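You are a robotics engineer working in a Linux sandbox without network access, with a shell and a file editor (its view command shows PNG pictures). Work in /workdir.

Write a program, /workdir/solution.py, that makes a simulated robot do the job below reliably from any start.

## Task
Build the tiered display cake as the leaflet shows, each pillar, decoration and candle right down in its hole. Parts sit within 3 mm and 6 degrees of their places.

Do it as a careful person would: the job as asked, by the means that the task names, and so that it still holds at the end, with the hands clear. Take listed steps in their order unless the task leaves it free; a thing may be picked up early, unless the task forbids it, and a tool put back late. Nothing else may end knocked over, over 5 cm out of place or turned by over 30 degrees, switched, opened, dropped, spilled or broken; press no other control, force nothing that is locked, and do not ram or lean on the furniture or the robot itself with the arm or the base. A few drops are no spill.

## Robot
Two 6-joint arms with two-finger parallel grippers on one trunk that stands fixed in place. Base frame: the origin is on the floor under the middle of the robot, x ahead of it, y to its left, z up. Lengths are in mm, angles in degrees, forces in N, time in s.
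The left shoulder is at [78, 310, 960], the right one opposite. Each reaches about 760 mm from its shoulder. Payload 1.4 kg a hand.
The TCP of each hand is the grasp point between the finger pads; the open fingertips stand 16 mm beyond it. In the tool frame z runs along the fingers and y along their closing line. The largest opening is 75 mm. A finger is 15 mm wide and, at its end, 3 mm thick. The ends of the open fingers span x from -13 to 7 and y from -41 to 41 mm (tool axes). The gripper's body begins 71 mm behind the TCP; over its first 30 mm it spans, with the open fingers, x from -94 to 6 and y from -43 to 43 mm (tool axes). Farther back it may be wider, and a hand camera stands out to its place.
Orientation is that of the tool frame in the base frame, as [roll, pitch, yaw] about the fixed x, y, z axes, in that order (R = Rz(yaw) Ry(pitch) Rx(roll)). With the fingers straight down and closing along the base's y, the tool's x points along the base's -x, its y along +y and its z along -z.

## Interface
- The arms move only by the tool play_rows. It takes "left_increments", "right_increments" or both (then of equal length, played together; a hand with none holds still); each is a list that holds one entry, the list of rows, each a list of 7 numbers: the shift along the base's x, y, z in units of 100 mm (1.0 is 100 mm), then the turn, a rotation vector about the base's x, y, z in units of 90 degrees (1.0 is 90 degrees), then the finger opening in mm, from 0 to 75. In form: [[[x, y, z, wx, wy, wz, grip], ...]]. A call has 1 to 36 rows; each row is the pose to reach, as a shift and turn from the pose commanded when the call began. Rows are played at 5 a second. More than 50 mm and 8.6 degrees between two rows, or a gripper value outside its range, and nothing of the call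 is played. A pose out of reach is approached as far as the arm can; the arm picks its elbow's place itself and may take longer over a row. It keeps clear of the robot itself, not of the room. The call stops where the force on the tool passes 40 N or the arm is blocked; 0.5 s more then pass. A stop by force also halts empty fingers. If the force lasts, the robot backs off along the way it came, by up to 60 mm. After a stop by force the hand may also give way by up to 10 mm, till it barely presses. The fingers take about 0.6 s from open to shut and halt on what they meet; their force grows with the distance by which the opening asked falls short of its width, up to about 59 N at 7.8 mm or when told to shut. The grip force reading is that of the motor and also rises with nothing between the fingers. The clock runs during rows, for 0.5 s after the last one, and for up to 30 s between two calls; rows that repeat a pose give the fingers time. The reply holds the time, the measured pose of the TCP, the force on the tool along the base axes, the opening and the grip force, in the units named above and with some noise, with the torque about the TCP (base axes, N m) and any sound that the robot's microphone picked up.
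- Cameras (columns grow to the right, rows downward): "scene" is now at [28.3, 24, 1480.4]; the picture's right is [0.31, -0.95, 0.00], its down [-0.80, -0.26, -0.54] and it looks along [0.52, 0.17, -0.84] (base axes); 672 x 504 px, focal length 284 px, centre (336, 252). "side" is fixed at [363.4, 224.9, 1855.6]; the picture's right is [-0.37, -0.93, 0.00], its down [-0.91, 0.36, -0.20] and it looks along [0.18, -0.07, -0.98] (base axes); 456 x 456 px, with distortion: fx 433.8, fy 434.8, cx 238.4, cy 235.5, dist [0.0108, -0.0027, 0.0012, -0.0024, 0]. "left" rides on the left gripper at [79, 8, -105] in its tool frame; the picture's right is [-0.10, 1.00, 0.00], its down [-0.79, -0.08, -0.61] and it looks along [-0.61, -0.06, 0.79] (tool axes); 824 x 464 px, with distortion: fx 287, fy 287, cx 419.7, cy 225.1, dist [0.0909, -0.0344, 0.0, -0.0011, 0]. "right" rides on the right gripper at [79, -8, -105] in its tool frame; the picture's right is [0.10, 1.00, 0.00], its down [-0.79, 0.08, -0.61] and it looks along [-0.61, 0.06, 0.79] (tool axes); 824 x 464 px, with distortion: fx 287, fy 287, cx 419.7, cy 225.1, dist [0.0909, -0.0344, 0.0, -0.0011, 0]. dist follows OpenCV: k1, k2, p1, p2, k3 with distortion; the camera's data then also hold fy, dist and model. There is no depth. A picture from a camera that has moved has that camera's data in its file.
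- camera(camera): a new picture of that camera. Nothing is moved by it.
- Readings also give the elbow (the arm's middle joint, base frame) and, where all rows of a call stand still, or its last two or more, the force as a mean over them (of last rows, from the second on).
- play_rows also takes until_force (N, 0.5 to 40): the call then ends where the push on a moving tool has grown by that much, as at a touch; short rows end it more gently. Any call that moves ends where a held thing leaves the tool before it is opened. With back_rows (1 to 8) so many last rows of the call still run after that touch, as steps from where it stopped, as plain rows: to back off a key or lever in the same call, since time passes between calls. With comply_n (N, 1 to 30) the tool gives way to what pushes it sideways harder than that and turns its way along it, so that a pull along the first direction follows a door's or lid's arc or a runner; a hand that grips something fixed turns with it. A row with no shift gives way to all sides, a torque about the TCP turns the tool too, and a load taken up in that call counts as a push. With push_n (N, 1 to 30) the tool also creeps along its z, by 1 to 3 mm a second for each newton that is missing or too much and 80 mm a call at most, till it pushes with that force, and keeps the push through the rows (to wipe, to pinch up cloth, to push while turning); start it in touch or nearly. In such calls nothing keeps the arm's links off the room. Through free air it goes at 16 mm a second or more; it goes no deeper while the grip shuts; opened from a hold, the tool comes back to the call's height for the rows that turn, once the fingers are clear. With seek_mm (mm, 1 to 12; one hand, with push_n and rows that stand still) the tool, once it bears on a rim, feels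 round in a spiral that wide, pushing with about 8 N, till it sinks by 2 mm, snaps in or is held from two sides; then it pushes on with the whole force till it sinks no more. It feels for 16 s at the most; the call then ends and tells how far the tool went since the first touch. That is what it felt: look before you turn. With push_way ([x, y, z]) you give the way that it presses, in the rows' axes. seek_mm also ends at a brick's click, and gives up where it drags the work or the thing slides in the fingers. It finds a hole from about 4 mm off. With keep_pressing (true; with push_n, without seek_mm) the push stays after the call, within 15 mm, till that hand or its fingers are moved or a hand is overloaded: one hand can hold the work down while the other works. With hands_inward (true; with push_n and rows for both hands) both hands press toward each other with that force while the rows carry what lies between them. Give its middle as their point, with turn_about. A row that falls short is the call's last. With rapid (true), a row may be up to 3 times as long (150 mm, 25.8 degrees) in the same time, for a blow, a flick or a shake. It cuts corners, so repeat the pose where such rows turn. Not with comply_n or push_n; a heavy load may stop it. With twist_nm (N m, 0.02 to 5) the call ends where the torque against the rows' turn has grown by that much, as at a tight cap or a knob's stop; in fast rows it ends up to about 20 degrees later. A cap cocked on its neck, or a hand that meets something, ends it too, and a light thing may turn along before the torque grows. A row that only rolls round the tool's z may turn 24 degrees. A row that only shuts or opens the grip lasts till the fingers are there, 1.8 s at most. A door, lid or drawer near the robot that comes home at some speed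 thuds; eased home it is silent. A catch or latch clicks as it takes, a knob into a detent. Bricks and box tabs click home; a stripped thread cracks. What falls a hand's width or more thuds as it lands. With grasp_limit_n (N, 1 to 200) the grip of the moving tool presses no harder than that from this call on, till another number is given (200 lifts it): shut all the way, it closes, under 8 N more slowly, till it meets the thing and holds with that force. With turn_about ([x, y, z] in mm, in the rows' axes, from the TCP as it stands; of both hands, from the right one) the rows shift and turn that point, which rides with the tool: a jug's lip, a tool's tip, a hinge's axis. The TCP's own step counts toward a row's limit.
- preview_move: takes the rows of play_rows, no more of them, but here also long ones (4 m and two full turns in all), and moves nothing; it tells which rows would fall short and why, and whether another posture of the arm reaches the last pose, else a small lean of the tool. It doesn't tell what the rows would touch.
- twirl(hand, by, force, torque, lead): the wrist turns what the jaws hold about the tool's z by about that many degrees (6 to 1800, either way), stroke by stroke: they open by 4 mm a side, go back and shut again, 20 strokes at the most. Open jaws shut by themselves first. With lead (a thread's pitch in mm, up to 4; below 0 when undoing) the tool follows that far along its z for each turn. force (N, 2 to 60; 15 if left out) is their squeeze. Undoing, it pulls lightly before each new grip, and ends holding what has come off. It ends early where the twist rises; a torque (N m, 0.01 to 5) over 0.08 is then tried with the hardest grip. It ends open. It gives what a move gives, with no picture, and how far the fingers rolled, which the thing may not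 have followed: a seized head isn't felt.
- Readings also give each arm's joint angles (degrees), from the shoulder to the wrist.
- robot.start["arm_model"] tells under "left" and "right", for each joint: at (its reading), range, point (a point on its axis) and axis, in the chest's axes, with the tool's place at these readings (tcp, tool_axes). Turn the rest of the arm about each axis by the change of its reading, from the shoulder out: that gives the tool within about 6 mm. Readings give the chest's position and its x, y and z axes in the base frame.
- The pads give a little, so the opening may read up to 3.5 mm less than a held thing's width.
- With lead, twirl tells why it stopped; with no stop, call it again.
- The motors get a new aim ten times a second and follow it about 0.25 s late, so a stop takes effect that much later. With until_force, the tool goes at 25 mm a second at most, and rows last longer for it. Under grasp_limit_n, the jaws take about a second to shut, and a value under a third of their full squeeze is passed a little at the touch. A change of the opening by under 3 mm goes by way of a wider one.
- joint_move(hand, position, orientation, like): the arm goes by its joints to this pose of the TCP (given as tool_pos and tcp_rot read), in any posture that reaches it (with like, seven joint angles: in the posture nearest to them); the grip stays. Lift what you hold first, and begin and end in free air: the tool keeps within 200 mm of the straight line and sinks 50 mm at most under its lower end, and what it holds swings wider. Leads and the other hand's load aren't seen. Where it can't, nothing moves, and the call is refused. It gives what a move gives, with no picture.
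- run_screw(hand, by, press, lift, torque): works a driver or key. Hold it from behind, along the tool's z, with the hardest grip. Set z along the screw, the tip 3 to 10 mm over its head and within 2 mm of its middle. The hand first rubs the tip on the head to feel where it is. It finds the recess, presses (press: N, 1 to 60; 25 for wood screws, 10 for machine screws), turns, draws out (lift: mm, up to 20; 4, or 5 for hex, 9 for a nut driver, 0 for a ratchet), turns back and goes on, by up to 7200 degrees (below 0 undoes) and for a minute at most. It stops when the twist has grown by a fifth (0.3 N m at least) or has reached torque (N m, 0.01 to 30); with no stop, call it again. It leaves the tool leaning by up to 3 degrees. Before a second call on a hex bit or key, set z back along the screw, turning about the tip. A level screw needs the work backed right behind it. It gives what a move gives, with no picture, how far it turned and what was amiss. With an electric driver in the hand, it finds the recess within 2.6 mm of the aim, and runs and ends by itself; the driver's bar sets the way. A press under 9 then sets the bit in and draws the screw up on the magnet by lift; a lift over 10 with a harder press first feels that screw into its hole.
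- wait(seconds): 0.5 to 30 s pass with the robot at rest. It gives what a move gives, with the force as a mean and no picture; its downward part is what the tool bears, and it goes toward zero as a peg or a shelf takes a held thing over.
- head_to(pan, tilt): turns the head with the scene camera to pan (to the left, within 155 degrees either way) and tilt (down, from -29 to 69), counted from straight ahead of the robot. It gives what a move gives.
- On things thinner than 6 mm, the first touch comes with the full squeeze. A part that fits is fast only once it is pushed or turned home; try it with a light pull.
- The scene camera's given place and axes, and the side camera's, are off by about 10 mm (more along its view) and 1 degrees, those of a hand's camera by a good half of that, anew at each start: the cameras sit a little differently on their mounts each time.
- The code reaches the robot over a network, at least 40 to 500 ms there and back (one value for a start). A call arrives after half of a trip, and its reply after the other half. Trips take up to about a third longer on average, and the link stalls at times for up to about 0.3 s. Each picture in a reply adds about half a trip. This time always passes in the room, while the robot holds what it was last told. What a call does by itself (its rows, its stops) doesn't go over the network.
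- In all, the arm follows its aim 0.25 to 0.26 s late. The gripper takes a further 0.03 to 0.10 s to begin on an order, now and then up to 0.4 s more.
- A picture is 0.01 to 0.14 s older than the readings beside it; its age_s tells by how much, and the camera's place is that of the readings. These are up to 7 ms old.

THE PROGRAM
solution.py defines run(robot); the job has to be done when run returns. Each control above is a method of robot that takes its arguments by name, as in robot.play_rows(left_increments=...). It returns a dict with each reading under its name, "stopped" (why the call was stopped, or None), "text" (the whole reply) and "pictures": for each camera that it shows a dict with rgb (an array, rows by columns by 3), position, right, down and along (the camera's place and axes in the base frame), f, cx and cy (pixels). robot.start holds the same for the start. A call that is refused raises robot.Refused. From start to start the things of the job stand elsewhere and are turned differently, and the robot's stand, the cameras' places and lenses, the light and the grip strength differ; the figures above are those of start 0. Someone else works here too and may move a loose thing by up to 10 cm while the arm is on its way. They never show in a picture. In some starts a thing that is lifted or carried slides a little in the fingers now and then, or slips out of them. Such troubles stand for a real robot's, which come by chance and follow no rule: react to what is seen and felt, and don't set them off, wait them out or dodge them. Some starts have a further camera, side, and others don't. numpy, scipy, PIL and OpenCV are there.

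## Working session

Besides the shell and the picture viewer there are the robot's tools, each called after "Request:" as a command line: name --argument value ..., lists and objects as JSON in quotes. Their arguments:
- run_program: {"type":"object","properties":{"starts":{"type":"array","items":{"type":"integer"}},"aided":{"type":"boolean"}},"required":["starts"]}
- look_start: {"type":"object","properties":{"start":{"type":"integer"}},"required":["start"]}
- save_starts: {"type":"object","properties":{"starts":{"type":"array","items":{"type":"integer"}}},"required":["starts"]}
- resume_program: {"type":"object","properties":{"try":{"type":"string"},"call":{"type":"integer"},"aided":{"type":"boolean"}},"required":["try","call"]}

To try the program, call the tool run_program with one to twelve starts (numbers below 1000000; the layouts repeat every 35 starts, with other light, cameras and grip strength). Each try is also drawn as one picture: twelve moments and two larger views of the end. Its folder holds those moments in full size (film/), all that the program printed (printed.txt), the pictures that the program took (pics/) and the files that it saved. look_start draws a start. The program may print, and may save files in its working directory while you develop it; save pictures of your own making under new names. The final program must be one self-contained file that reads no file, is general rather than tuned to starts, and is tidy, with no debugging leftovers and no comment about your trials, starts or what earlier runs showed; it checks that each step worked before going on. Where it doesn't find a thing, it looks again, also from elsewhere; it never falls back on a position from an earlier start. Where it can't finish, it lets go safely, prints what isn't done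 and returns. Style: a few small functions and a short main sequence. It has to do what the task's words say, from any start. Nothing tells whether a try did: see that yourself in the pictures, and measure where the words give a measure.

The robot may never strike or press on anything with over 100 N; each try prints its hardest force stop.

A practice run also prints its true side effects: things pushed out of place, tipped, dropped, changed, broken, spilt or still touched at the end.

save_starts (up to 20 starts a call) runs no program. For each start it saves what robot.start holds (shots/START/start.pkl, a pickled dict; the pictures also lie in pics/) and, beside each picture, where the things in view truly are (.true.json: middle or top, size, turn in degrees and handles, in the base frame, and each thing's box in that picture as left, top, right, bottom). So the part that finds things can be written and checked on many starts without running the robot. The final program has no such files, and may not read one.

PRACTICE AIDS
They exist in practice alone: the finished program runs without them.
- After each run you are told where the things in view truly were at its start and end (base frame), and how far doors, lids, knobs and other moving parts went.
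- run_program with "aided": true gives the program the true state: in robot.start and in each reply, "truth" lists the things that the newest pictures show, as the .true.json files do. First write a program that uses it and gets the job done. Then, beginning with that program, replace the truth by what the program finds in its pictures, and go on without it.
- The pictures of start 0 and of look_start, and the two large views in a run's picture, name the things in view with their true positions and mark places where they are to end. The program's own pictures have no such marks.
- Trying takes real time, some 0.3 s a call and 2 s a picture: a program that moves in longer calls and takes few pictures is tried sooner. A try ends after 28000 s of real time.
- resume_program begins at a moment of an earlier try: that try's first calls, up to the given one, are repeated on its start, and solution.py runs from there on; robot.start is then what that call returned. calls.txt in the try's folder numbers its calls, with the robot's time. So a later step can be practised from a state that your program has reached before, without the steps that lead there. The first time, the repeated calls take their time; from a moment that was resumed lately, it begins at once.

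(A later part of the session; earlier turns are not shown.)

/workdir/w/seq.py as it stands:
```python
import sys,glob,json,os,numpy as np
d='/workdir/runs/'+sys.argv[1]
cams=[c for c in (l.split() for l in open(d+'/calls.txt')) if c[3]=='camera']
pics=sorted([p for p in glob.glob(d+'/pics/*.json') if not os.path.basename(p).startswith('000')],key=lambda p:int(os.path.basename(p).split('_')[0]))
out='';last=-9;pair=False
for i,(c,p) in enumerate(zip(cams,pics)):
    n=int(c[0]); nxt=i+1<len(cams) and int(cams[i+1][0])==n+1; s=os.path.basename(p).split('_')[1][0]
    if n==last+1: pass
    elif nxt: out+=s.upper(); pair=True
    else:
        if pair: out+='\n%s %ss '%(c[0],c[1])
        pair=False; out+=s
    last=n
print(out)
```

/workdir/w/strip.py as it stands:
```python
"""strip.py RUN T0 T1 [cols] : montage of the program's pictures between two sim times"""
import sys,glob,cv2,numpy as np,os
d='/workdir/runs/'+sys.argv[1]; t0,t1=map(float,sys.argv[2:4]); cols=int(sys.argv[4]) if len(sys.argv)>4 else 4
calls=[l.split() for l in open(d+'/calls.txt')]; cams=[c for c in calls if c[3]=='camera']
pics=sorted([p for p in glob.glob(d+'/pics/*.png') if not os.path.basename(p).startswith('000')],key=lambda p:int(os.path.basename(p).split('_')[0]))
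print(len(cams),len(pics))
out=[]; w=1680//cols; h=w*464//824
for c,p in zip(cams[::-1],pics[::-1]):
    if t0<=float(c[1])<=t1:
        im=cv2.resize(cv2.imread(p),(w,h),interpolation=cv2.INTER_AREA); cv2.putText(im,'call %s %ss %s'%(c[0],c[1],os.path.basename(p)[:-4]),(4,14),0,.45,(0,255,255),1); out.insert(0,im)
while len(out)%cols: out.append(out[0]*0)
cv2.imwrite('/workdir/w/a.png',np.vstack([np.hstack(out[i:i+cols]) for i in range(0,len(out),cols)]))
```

```bash
cd /workdir/w && (timeout 560 python3 ends.py 043 2>/dev/null | grep ^043)
```

```text
043_start113 0.85 0.88 | bell 0.3mm 0.4° (0.96); rose 1.1mm 0.9° (1.00); pink 1.9mm 0.6° yaw -0.5 (0.92); small 1.2mm 0.3° (0.66); candle 1.1mm 0.5° (0.89); heart 0.6mm 0.2° yaw 0.6 (0.87); 
043_start114 0.89 0.88 | bell 1.2mm 0.7° (0.94); rose 1.4mm 0.7° (1.00); pink 2.1mm 0.5° yaw -0.4 (0.96); small 0.7mm 0.2° (0.71); candle 1.0mm 0.8° (0.82); heart 0.5mm 1.1° yaw -0.3 (0.87); 
043_start115 0.90 0.88 | bell 1.0mm 0.5° (0.97); rose 1.0mm 0.4° (1.00); pink 1.9mm 0.4° yaw 0.3 (0.92); small 0.9mm 0.1° (0.68); candle 0.7mm 0.5° (0.88); heart 0.3mm 0.4° yaw 1.1 (0.88); 
043_start116 0.88 0.88 | bell 1.2mm 1.0° (0.99); rose 1.2mm 0.8° (0.79); pink 2.0mm 0.4° yaw 0.1 (0.94); small 0.8mm 0.2° (0.71); candle 1.3mm 0.5° (0.89); heart 0.8mm 0.5° yaw -1.1 (0.84); 
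043_start117 0.84 0.87 | bell 0.8mm 0.3° (0.98); rose 1.5mm 0.9° (0.85); pink 1.9mm 0.3° yaw -0.3 (0.89); small 0.8mm 0.5° (0.59); candle 1.5mm 0.8° (0.87); heart 0.4mm 0.9° yaw 0.3 (0.91); 
043_start118 0.87 0.90 | bell 0.8mm 0.6° (1.00); rose 1.0mm 0.5° (0.87); pink 1.8mm 0.3° yaw 0.6 (0.92); small 1.0mm 0.2° (0.66); candle 0.8mm 0.4° (0.84); heart 0.6mm 0.4° yaw 2.3 (0.86); 
043_start119 0.87 0.89 | bell 0.4mm 0.6° (1.00); rose 0.9mm 0.2° (1.00); pink 1.8mm 0.6° yaw -0.0 (0.90); small 1.0mm 0.5° (0.62); candle 0.9mm 0.5° (0.93); heart 0.7mm 0.5° yaw 1.1 (0.84); 
043_start120 0.89 0.84 | bell 0.5mm 0.1° (0.84); rose 0.9mm 0.7° (0.89); pink 2.0mm 0.2° yaw 0.2 (0.92); small 0.8mm 0.2° (0.60); candle 1.5mm 0.2° (0.73); heart 0.7mm 0.9° yaw -2.0 (0.86); 
043_start121 0.89 0.88 | bell 0.4mm 0.2° (0.95); rose 1.0mm 0.8° (0.92); pink 1.7mm 0.3° yaw 0.9 (0.92); small 1.0mm 0.4° (0.68); candle 1.1mm 0.5° (0.61); heart 0.9mm 0.3° yaw 0.8 (0.87); 
043_start122 0.89 0.88 | bell 0.3mm 0.2° (0.81); rose 0.9mm 0.8° (0.98); pink 1.9mm 0.6° yaw 0.2 (0.95); small 1.4mm 0.3° (0.68); candle 1.4mm 0.5° (0.81); heart 0.5mm 0.5° yaw -0.4 (0.87); 
043_start123 0.89 0.89 | bell 0.2mm 0.3° (0.93); rose 1.1mm 0.6° (0.99); pink 1.8mm 0.4° yaw 0.3 (0.93); small 0.8mm 0.5° (0.72); candle 0.9mm 0.5° (0.76); heart 0.2mm 0.5° yaw -0.1 (0.88); 
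043_start124 0.87 0.87 | bell 0.4mm 0.3° (1.00); rose 1.4mm 0.9° (1.00); pink 2.1mm 0.2° yaw -0.3 (0.92); small 1.1mm 0.5° (0.61); candle 1.3mm 0.6° (0.83); heart 0.7mm 0.6° yaw -0.1 (0.96); 
```

View /workdir/w/a.png

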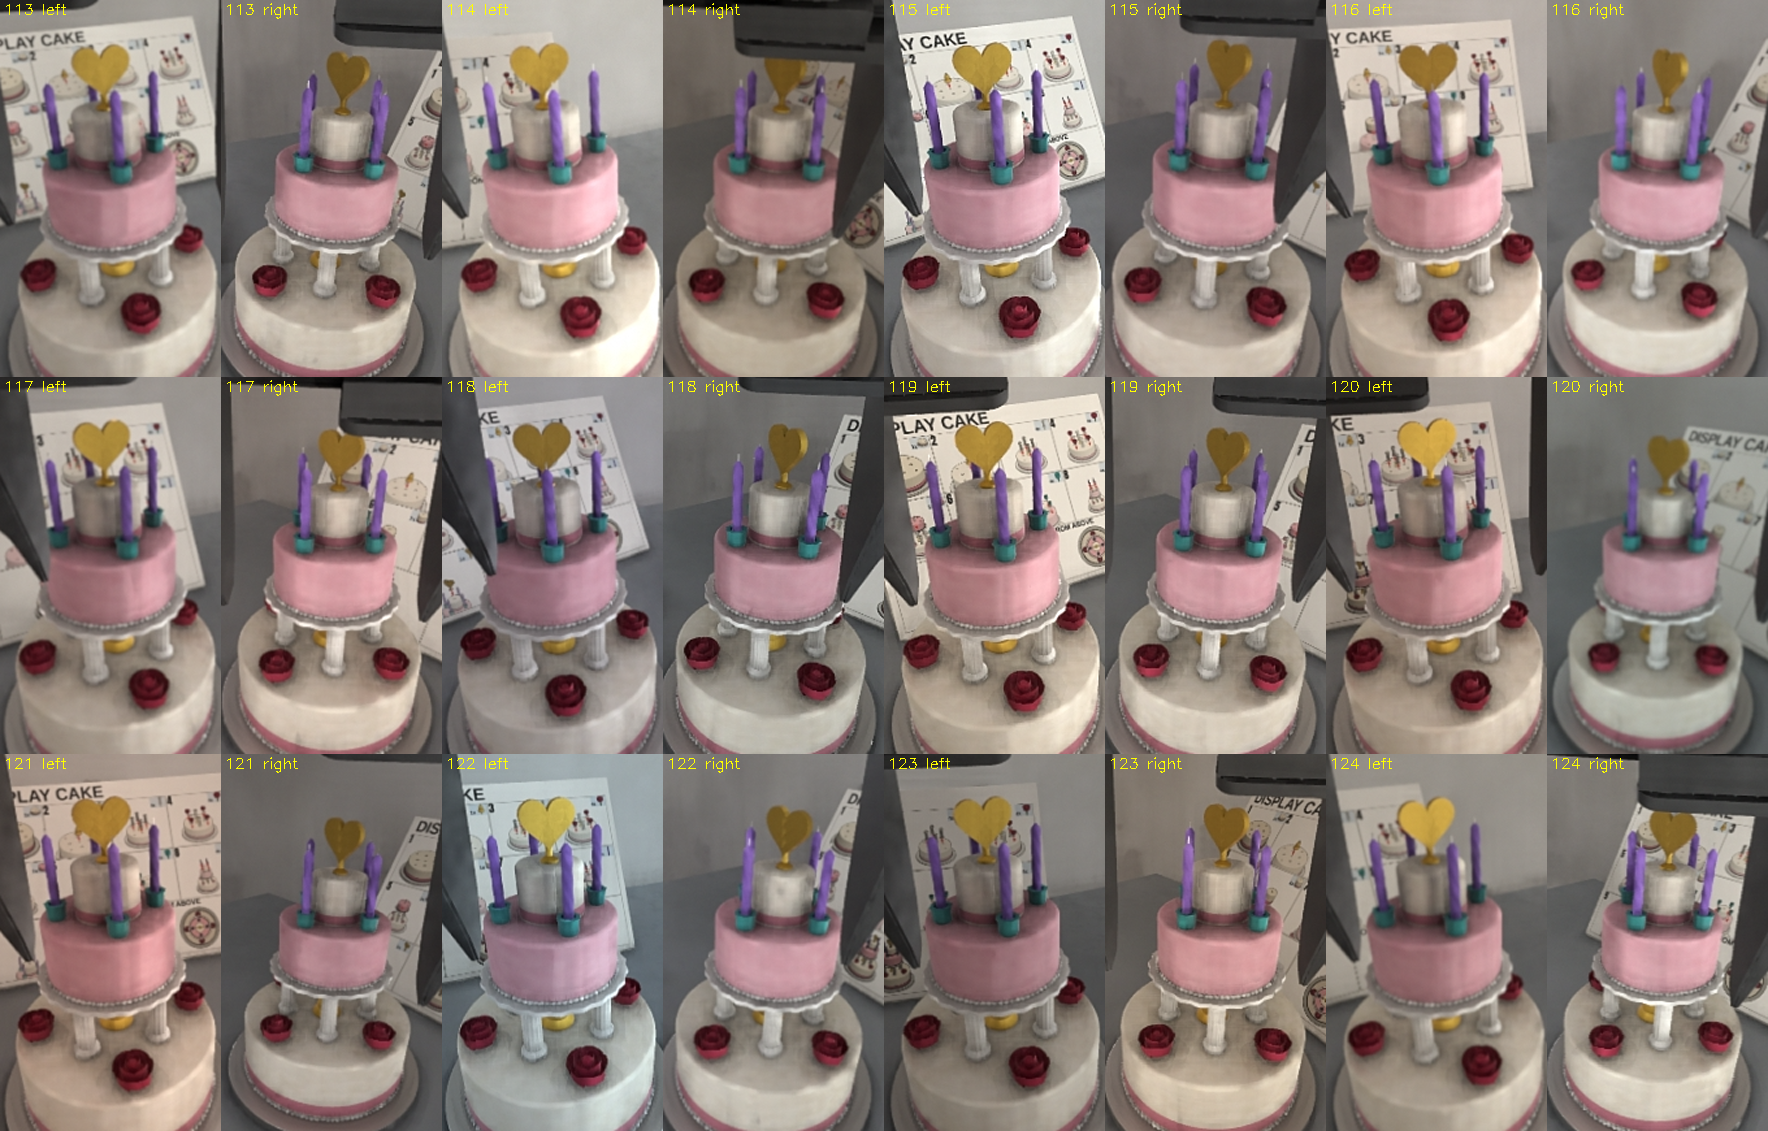

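View /workdir/runs/043_start122/film.png

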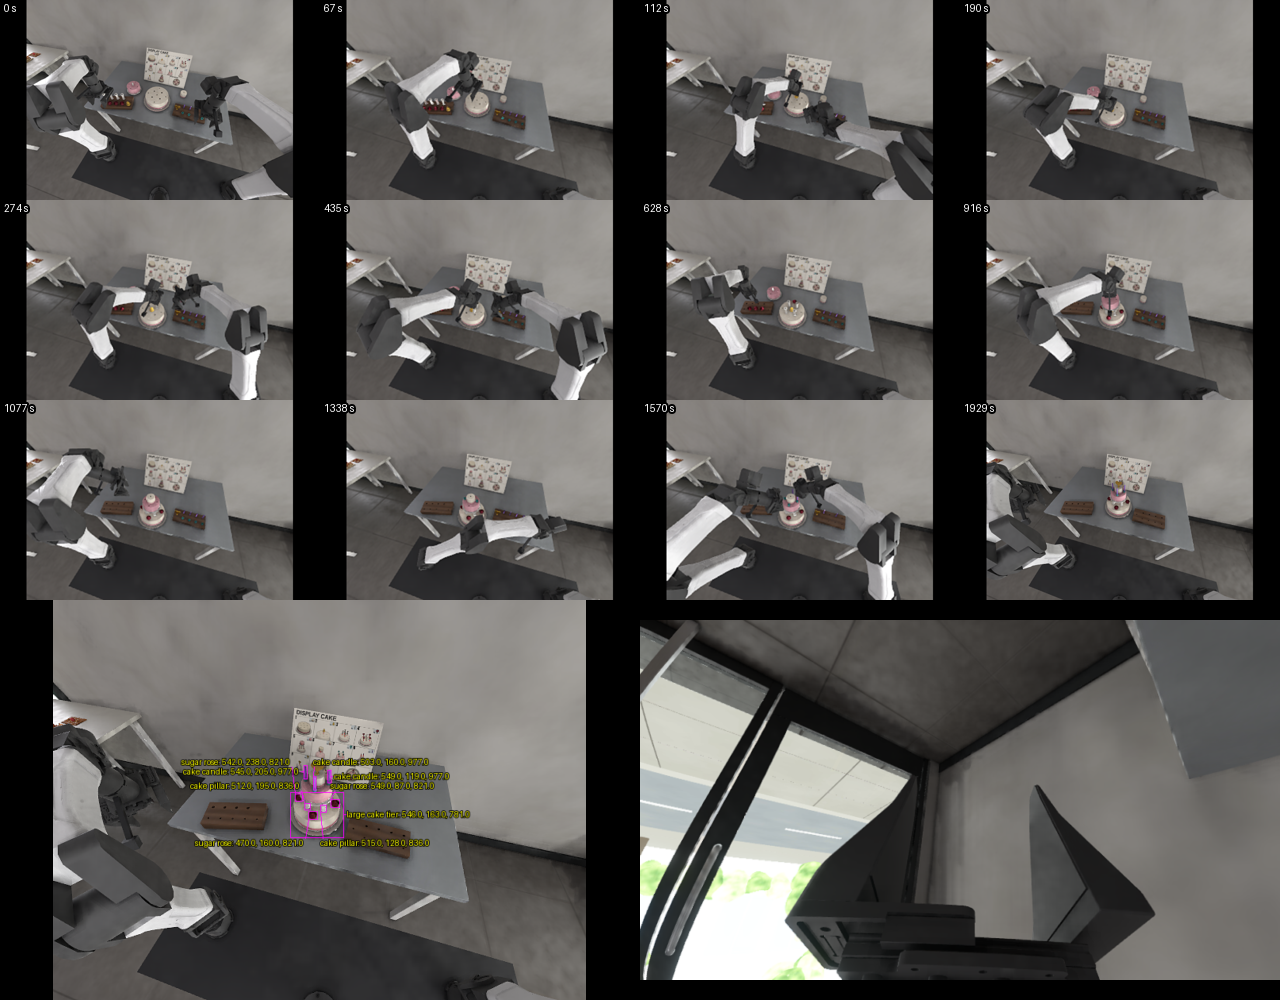

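```bash
cd /workdir/w && python3 seq.py 043_start122; python3 seq.py 043_start116; python3 seq.py 043_start121
```

```text
lrsrrrrlllllllllLLLLL
60 151.7s rL
68 167.1s lllllllLLLLLL
119 296.2s llllLLLLLL
156 391.0s llllLLLLL
191 474.6s llllLLLLL
226 557.7s llllLLLLL
258 629.8s llllLLLLL
290 699.2s rllllLLLLL
329 794.6s llllLLLLL
364 874.2s lllllLLLLL
402 973.6s lrrrrRRRR
434 1061.0s lR
442 1084.2s lllllLLLLL
478 1173.5s rrrrRRRRR
513 1260.9s llllLLLLL
545 1339.8s llllLLLLL
577 1414.0s llllLLLLL
612 1504.5s rrrrRRRRRRR
652 1607.0s llllLLLLLL
689 1698.0s llllLLLLL
723 1778.6s llllLLLLL
760 1879.9s llllLR
lrsrrrrlllllllllLLLLL
58 147.4s rL
66 165.0s lllllllLLLLL
112 280.3s llllLLLLLL
149 380.1s llllLLLLL
181 457.9s rllllLLLL
214 550.5s rL
223 575.3s llllLLLL
250 640.5s rL
258 662.9s llllLLLLL
292 748.4s llllLLLLL
325 830.7s llllLLLLLL
360 921.0s rL
369 943.6s lllllLLLLL
405 1032.5s lllllLLLLL
443 1130.9s lllllLLL
472 1229.0s rLLLL
491 1277.7s rrrrRRRRRR
529 1377.4s llllLLLLLL
565 1476.2s llllLLLLL
597 1555.3s llllLL
617 1615.5s rLLLL
635 1653.1s rrrrRRRRRRR
678 1778.0s llllLLLLLL
715 1879.5s llllLLLLLL
754 1985.6s llllLLLLLL
792 2088.0s llllLR
lrsrrrrlllllllllLLLLLLLL
75 191.2s lllllllLLLLL
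124 316.4s llllLLLLLL
163 419.1s llllLLLLL
197 492.6s llllLLLLLL
238 600.0s llllLLLL
269 696.7s rLLL
284 724.4s llllLLLLLLL
327 836.7s llllLLLLL
361 918.9s llllLLLL
392 996.5s rL
401 1017.2s lllllLLLLLL
439 1104.1s rrrrrRRRRRRR
487 1240.3s llllLLLLLL
523 1323.5s rrrrRRRRR
559 1413.1s llllLLLLL
591 1486.1s lllrllllLLLLL
648 1655.1s llllLLLLL
682 1740.3s rrrrRRRRRRRRR
736 1904.2s rrrrRRR
764 1999.3s lRRRRRRR
797 2086.1s rrrrRRRRRR
832 2164.7s lllllLLLLLL
878 2294.2s llllllLR
```

```bash
cd /workdir/w && python3 strip.py 043_start122 870 876 2 && cp a.png /tmp/p1.png && python3 strip.py 043_start116 940 946 2 && cp a.png /tmp/p2.png && python3 strip.py 043_start121 1490 1580 3 && cp a.png /tmp/p3.png && python3 -c "
import cv2,numpy as np
cv2.imwrite('/workdir/w/a.png',np.vstack([cv2.imread('/tmp/p%d.png'%i) for i in (1,2,3)]))"
```

```text
321 321
341 341
363 363
```

View /workdir/w/a.png

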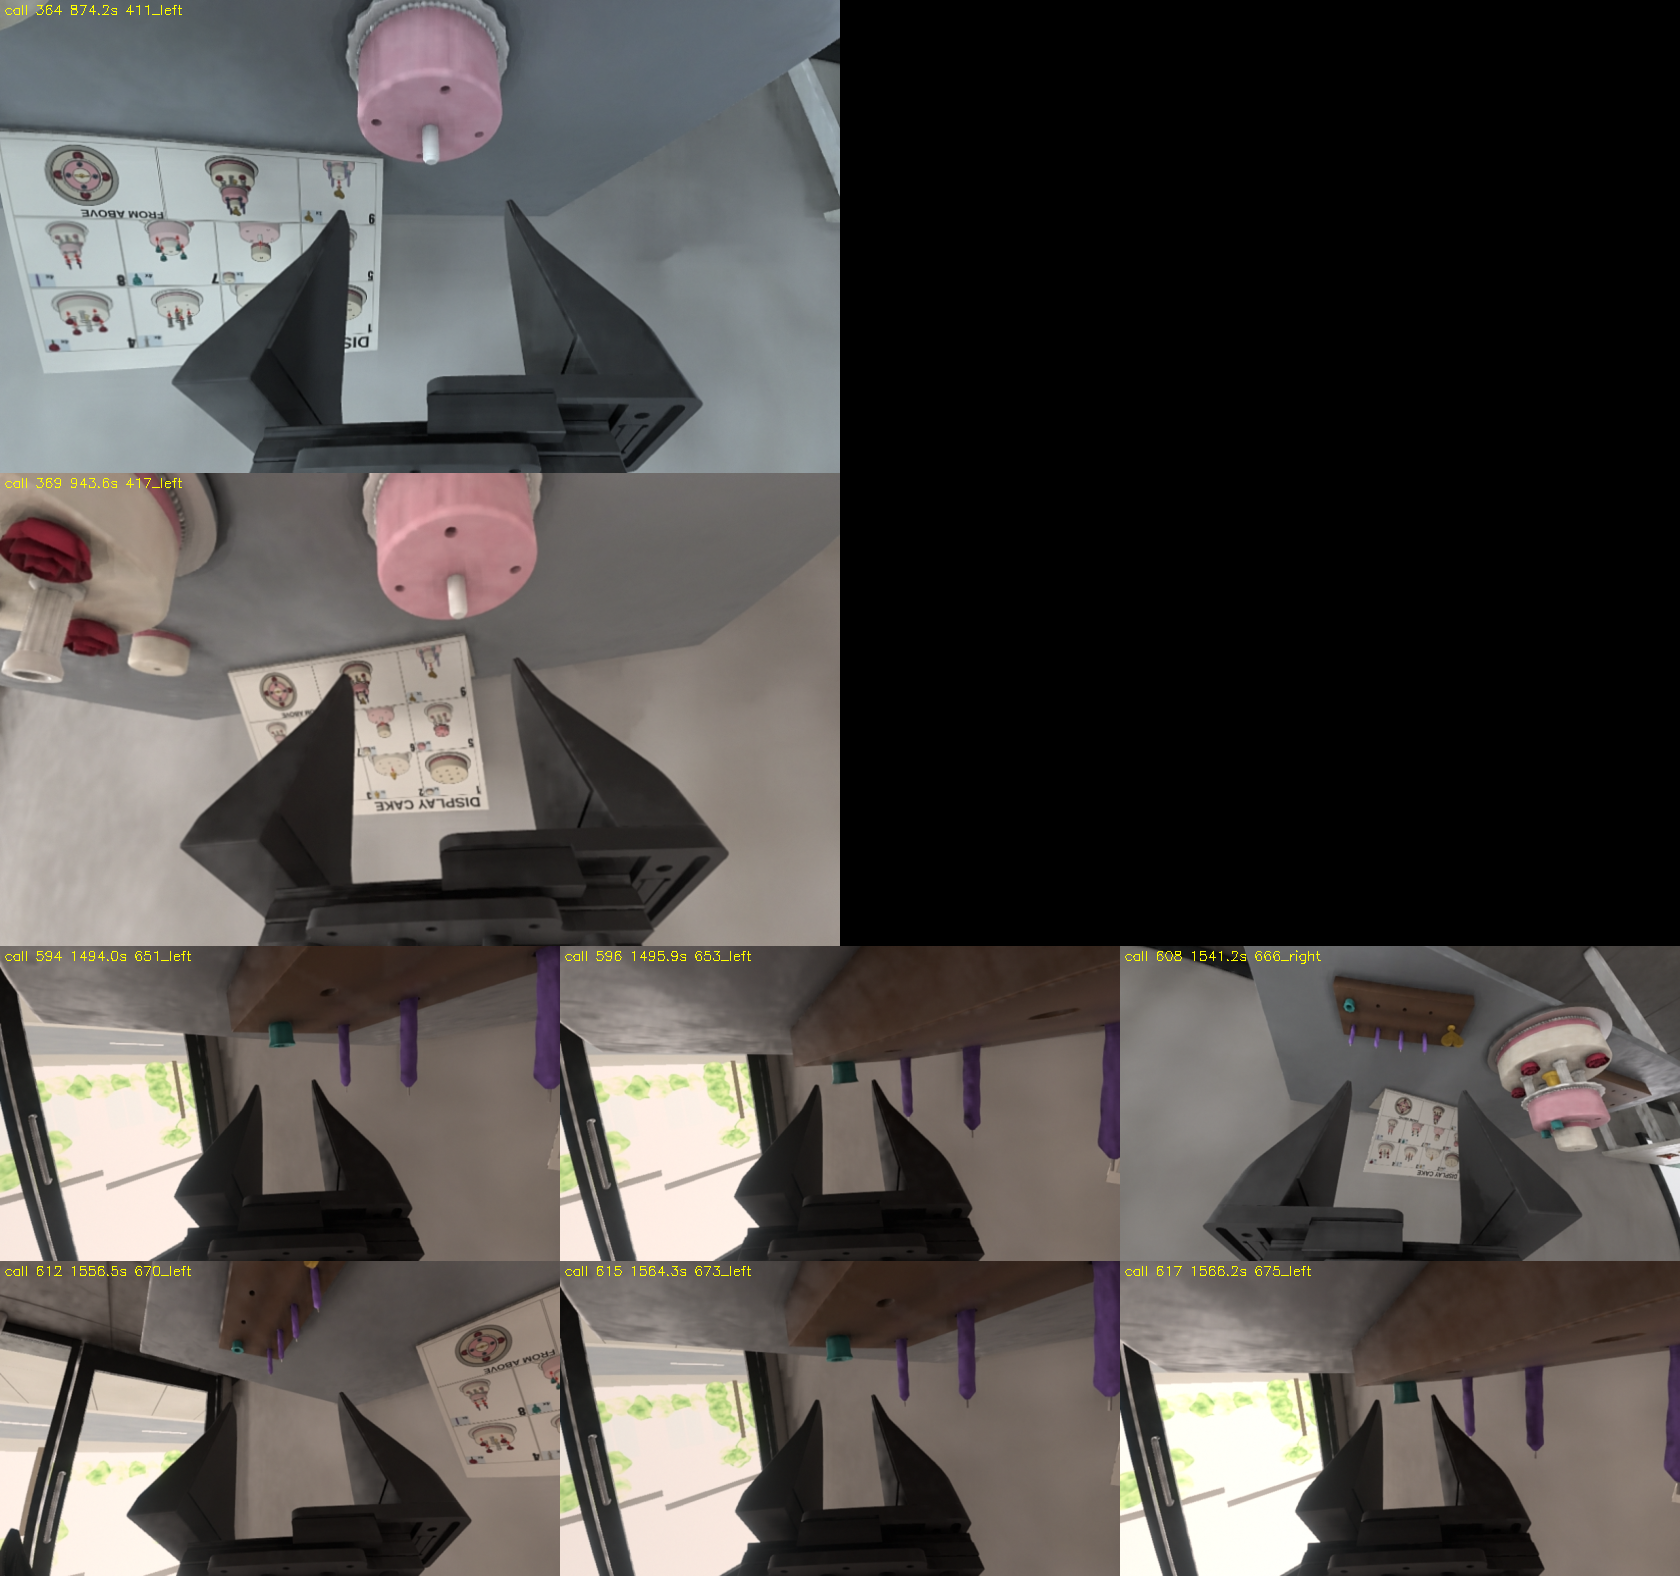

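```bash
cd /workdir/w && python3 strip.py 043_start122 850 868 2 && cp a.png /tmp/p1.png && python3 strip.py 043_start116 925 940 2 && cp a.png /tmp/p2.png && python3 -c "
import cv2,numpy as np
cv2.imwrite('/workdir/w/a.png',np.vstack([cv2.imread('/tmp/p%d.png'%i)[-473:] for i in (1,2)]))"
```

```text
321 321
341 341
```

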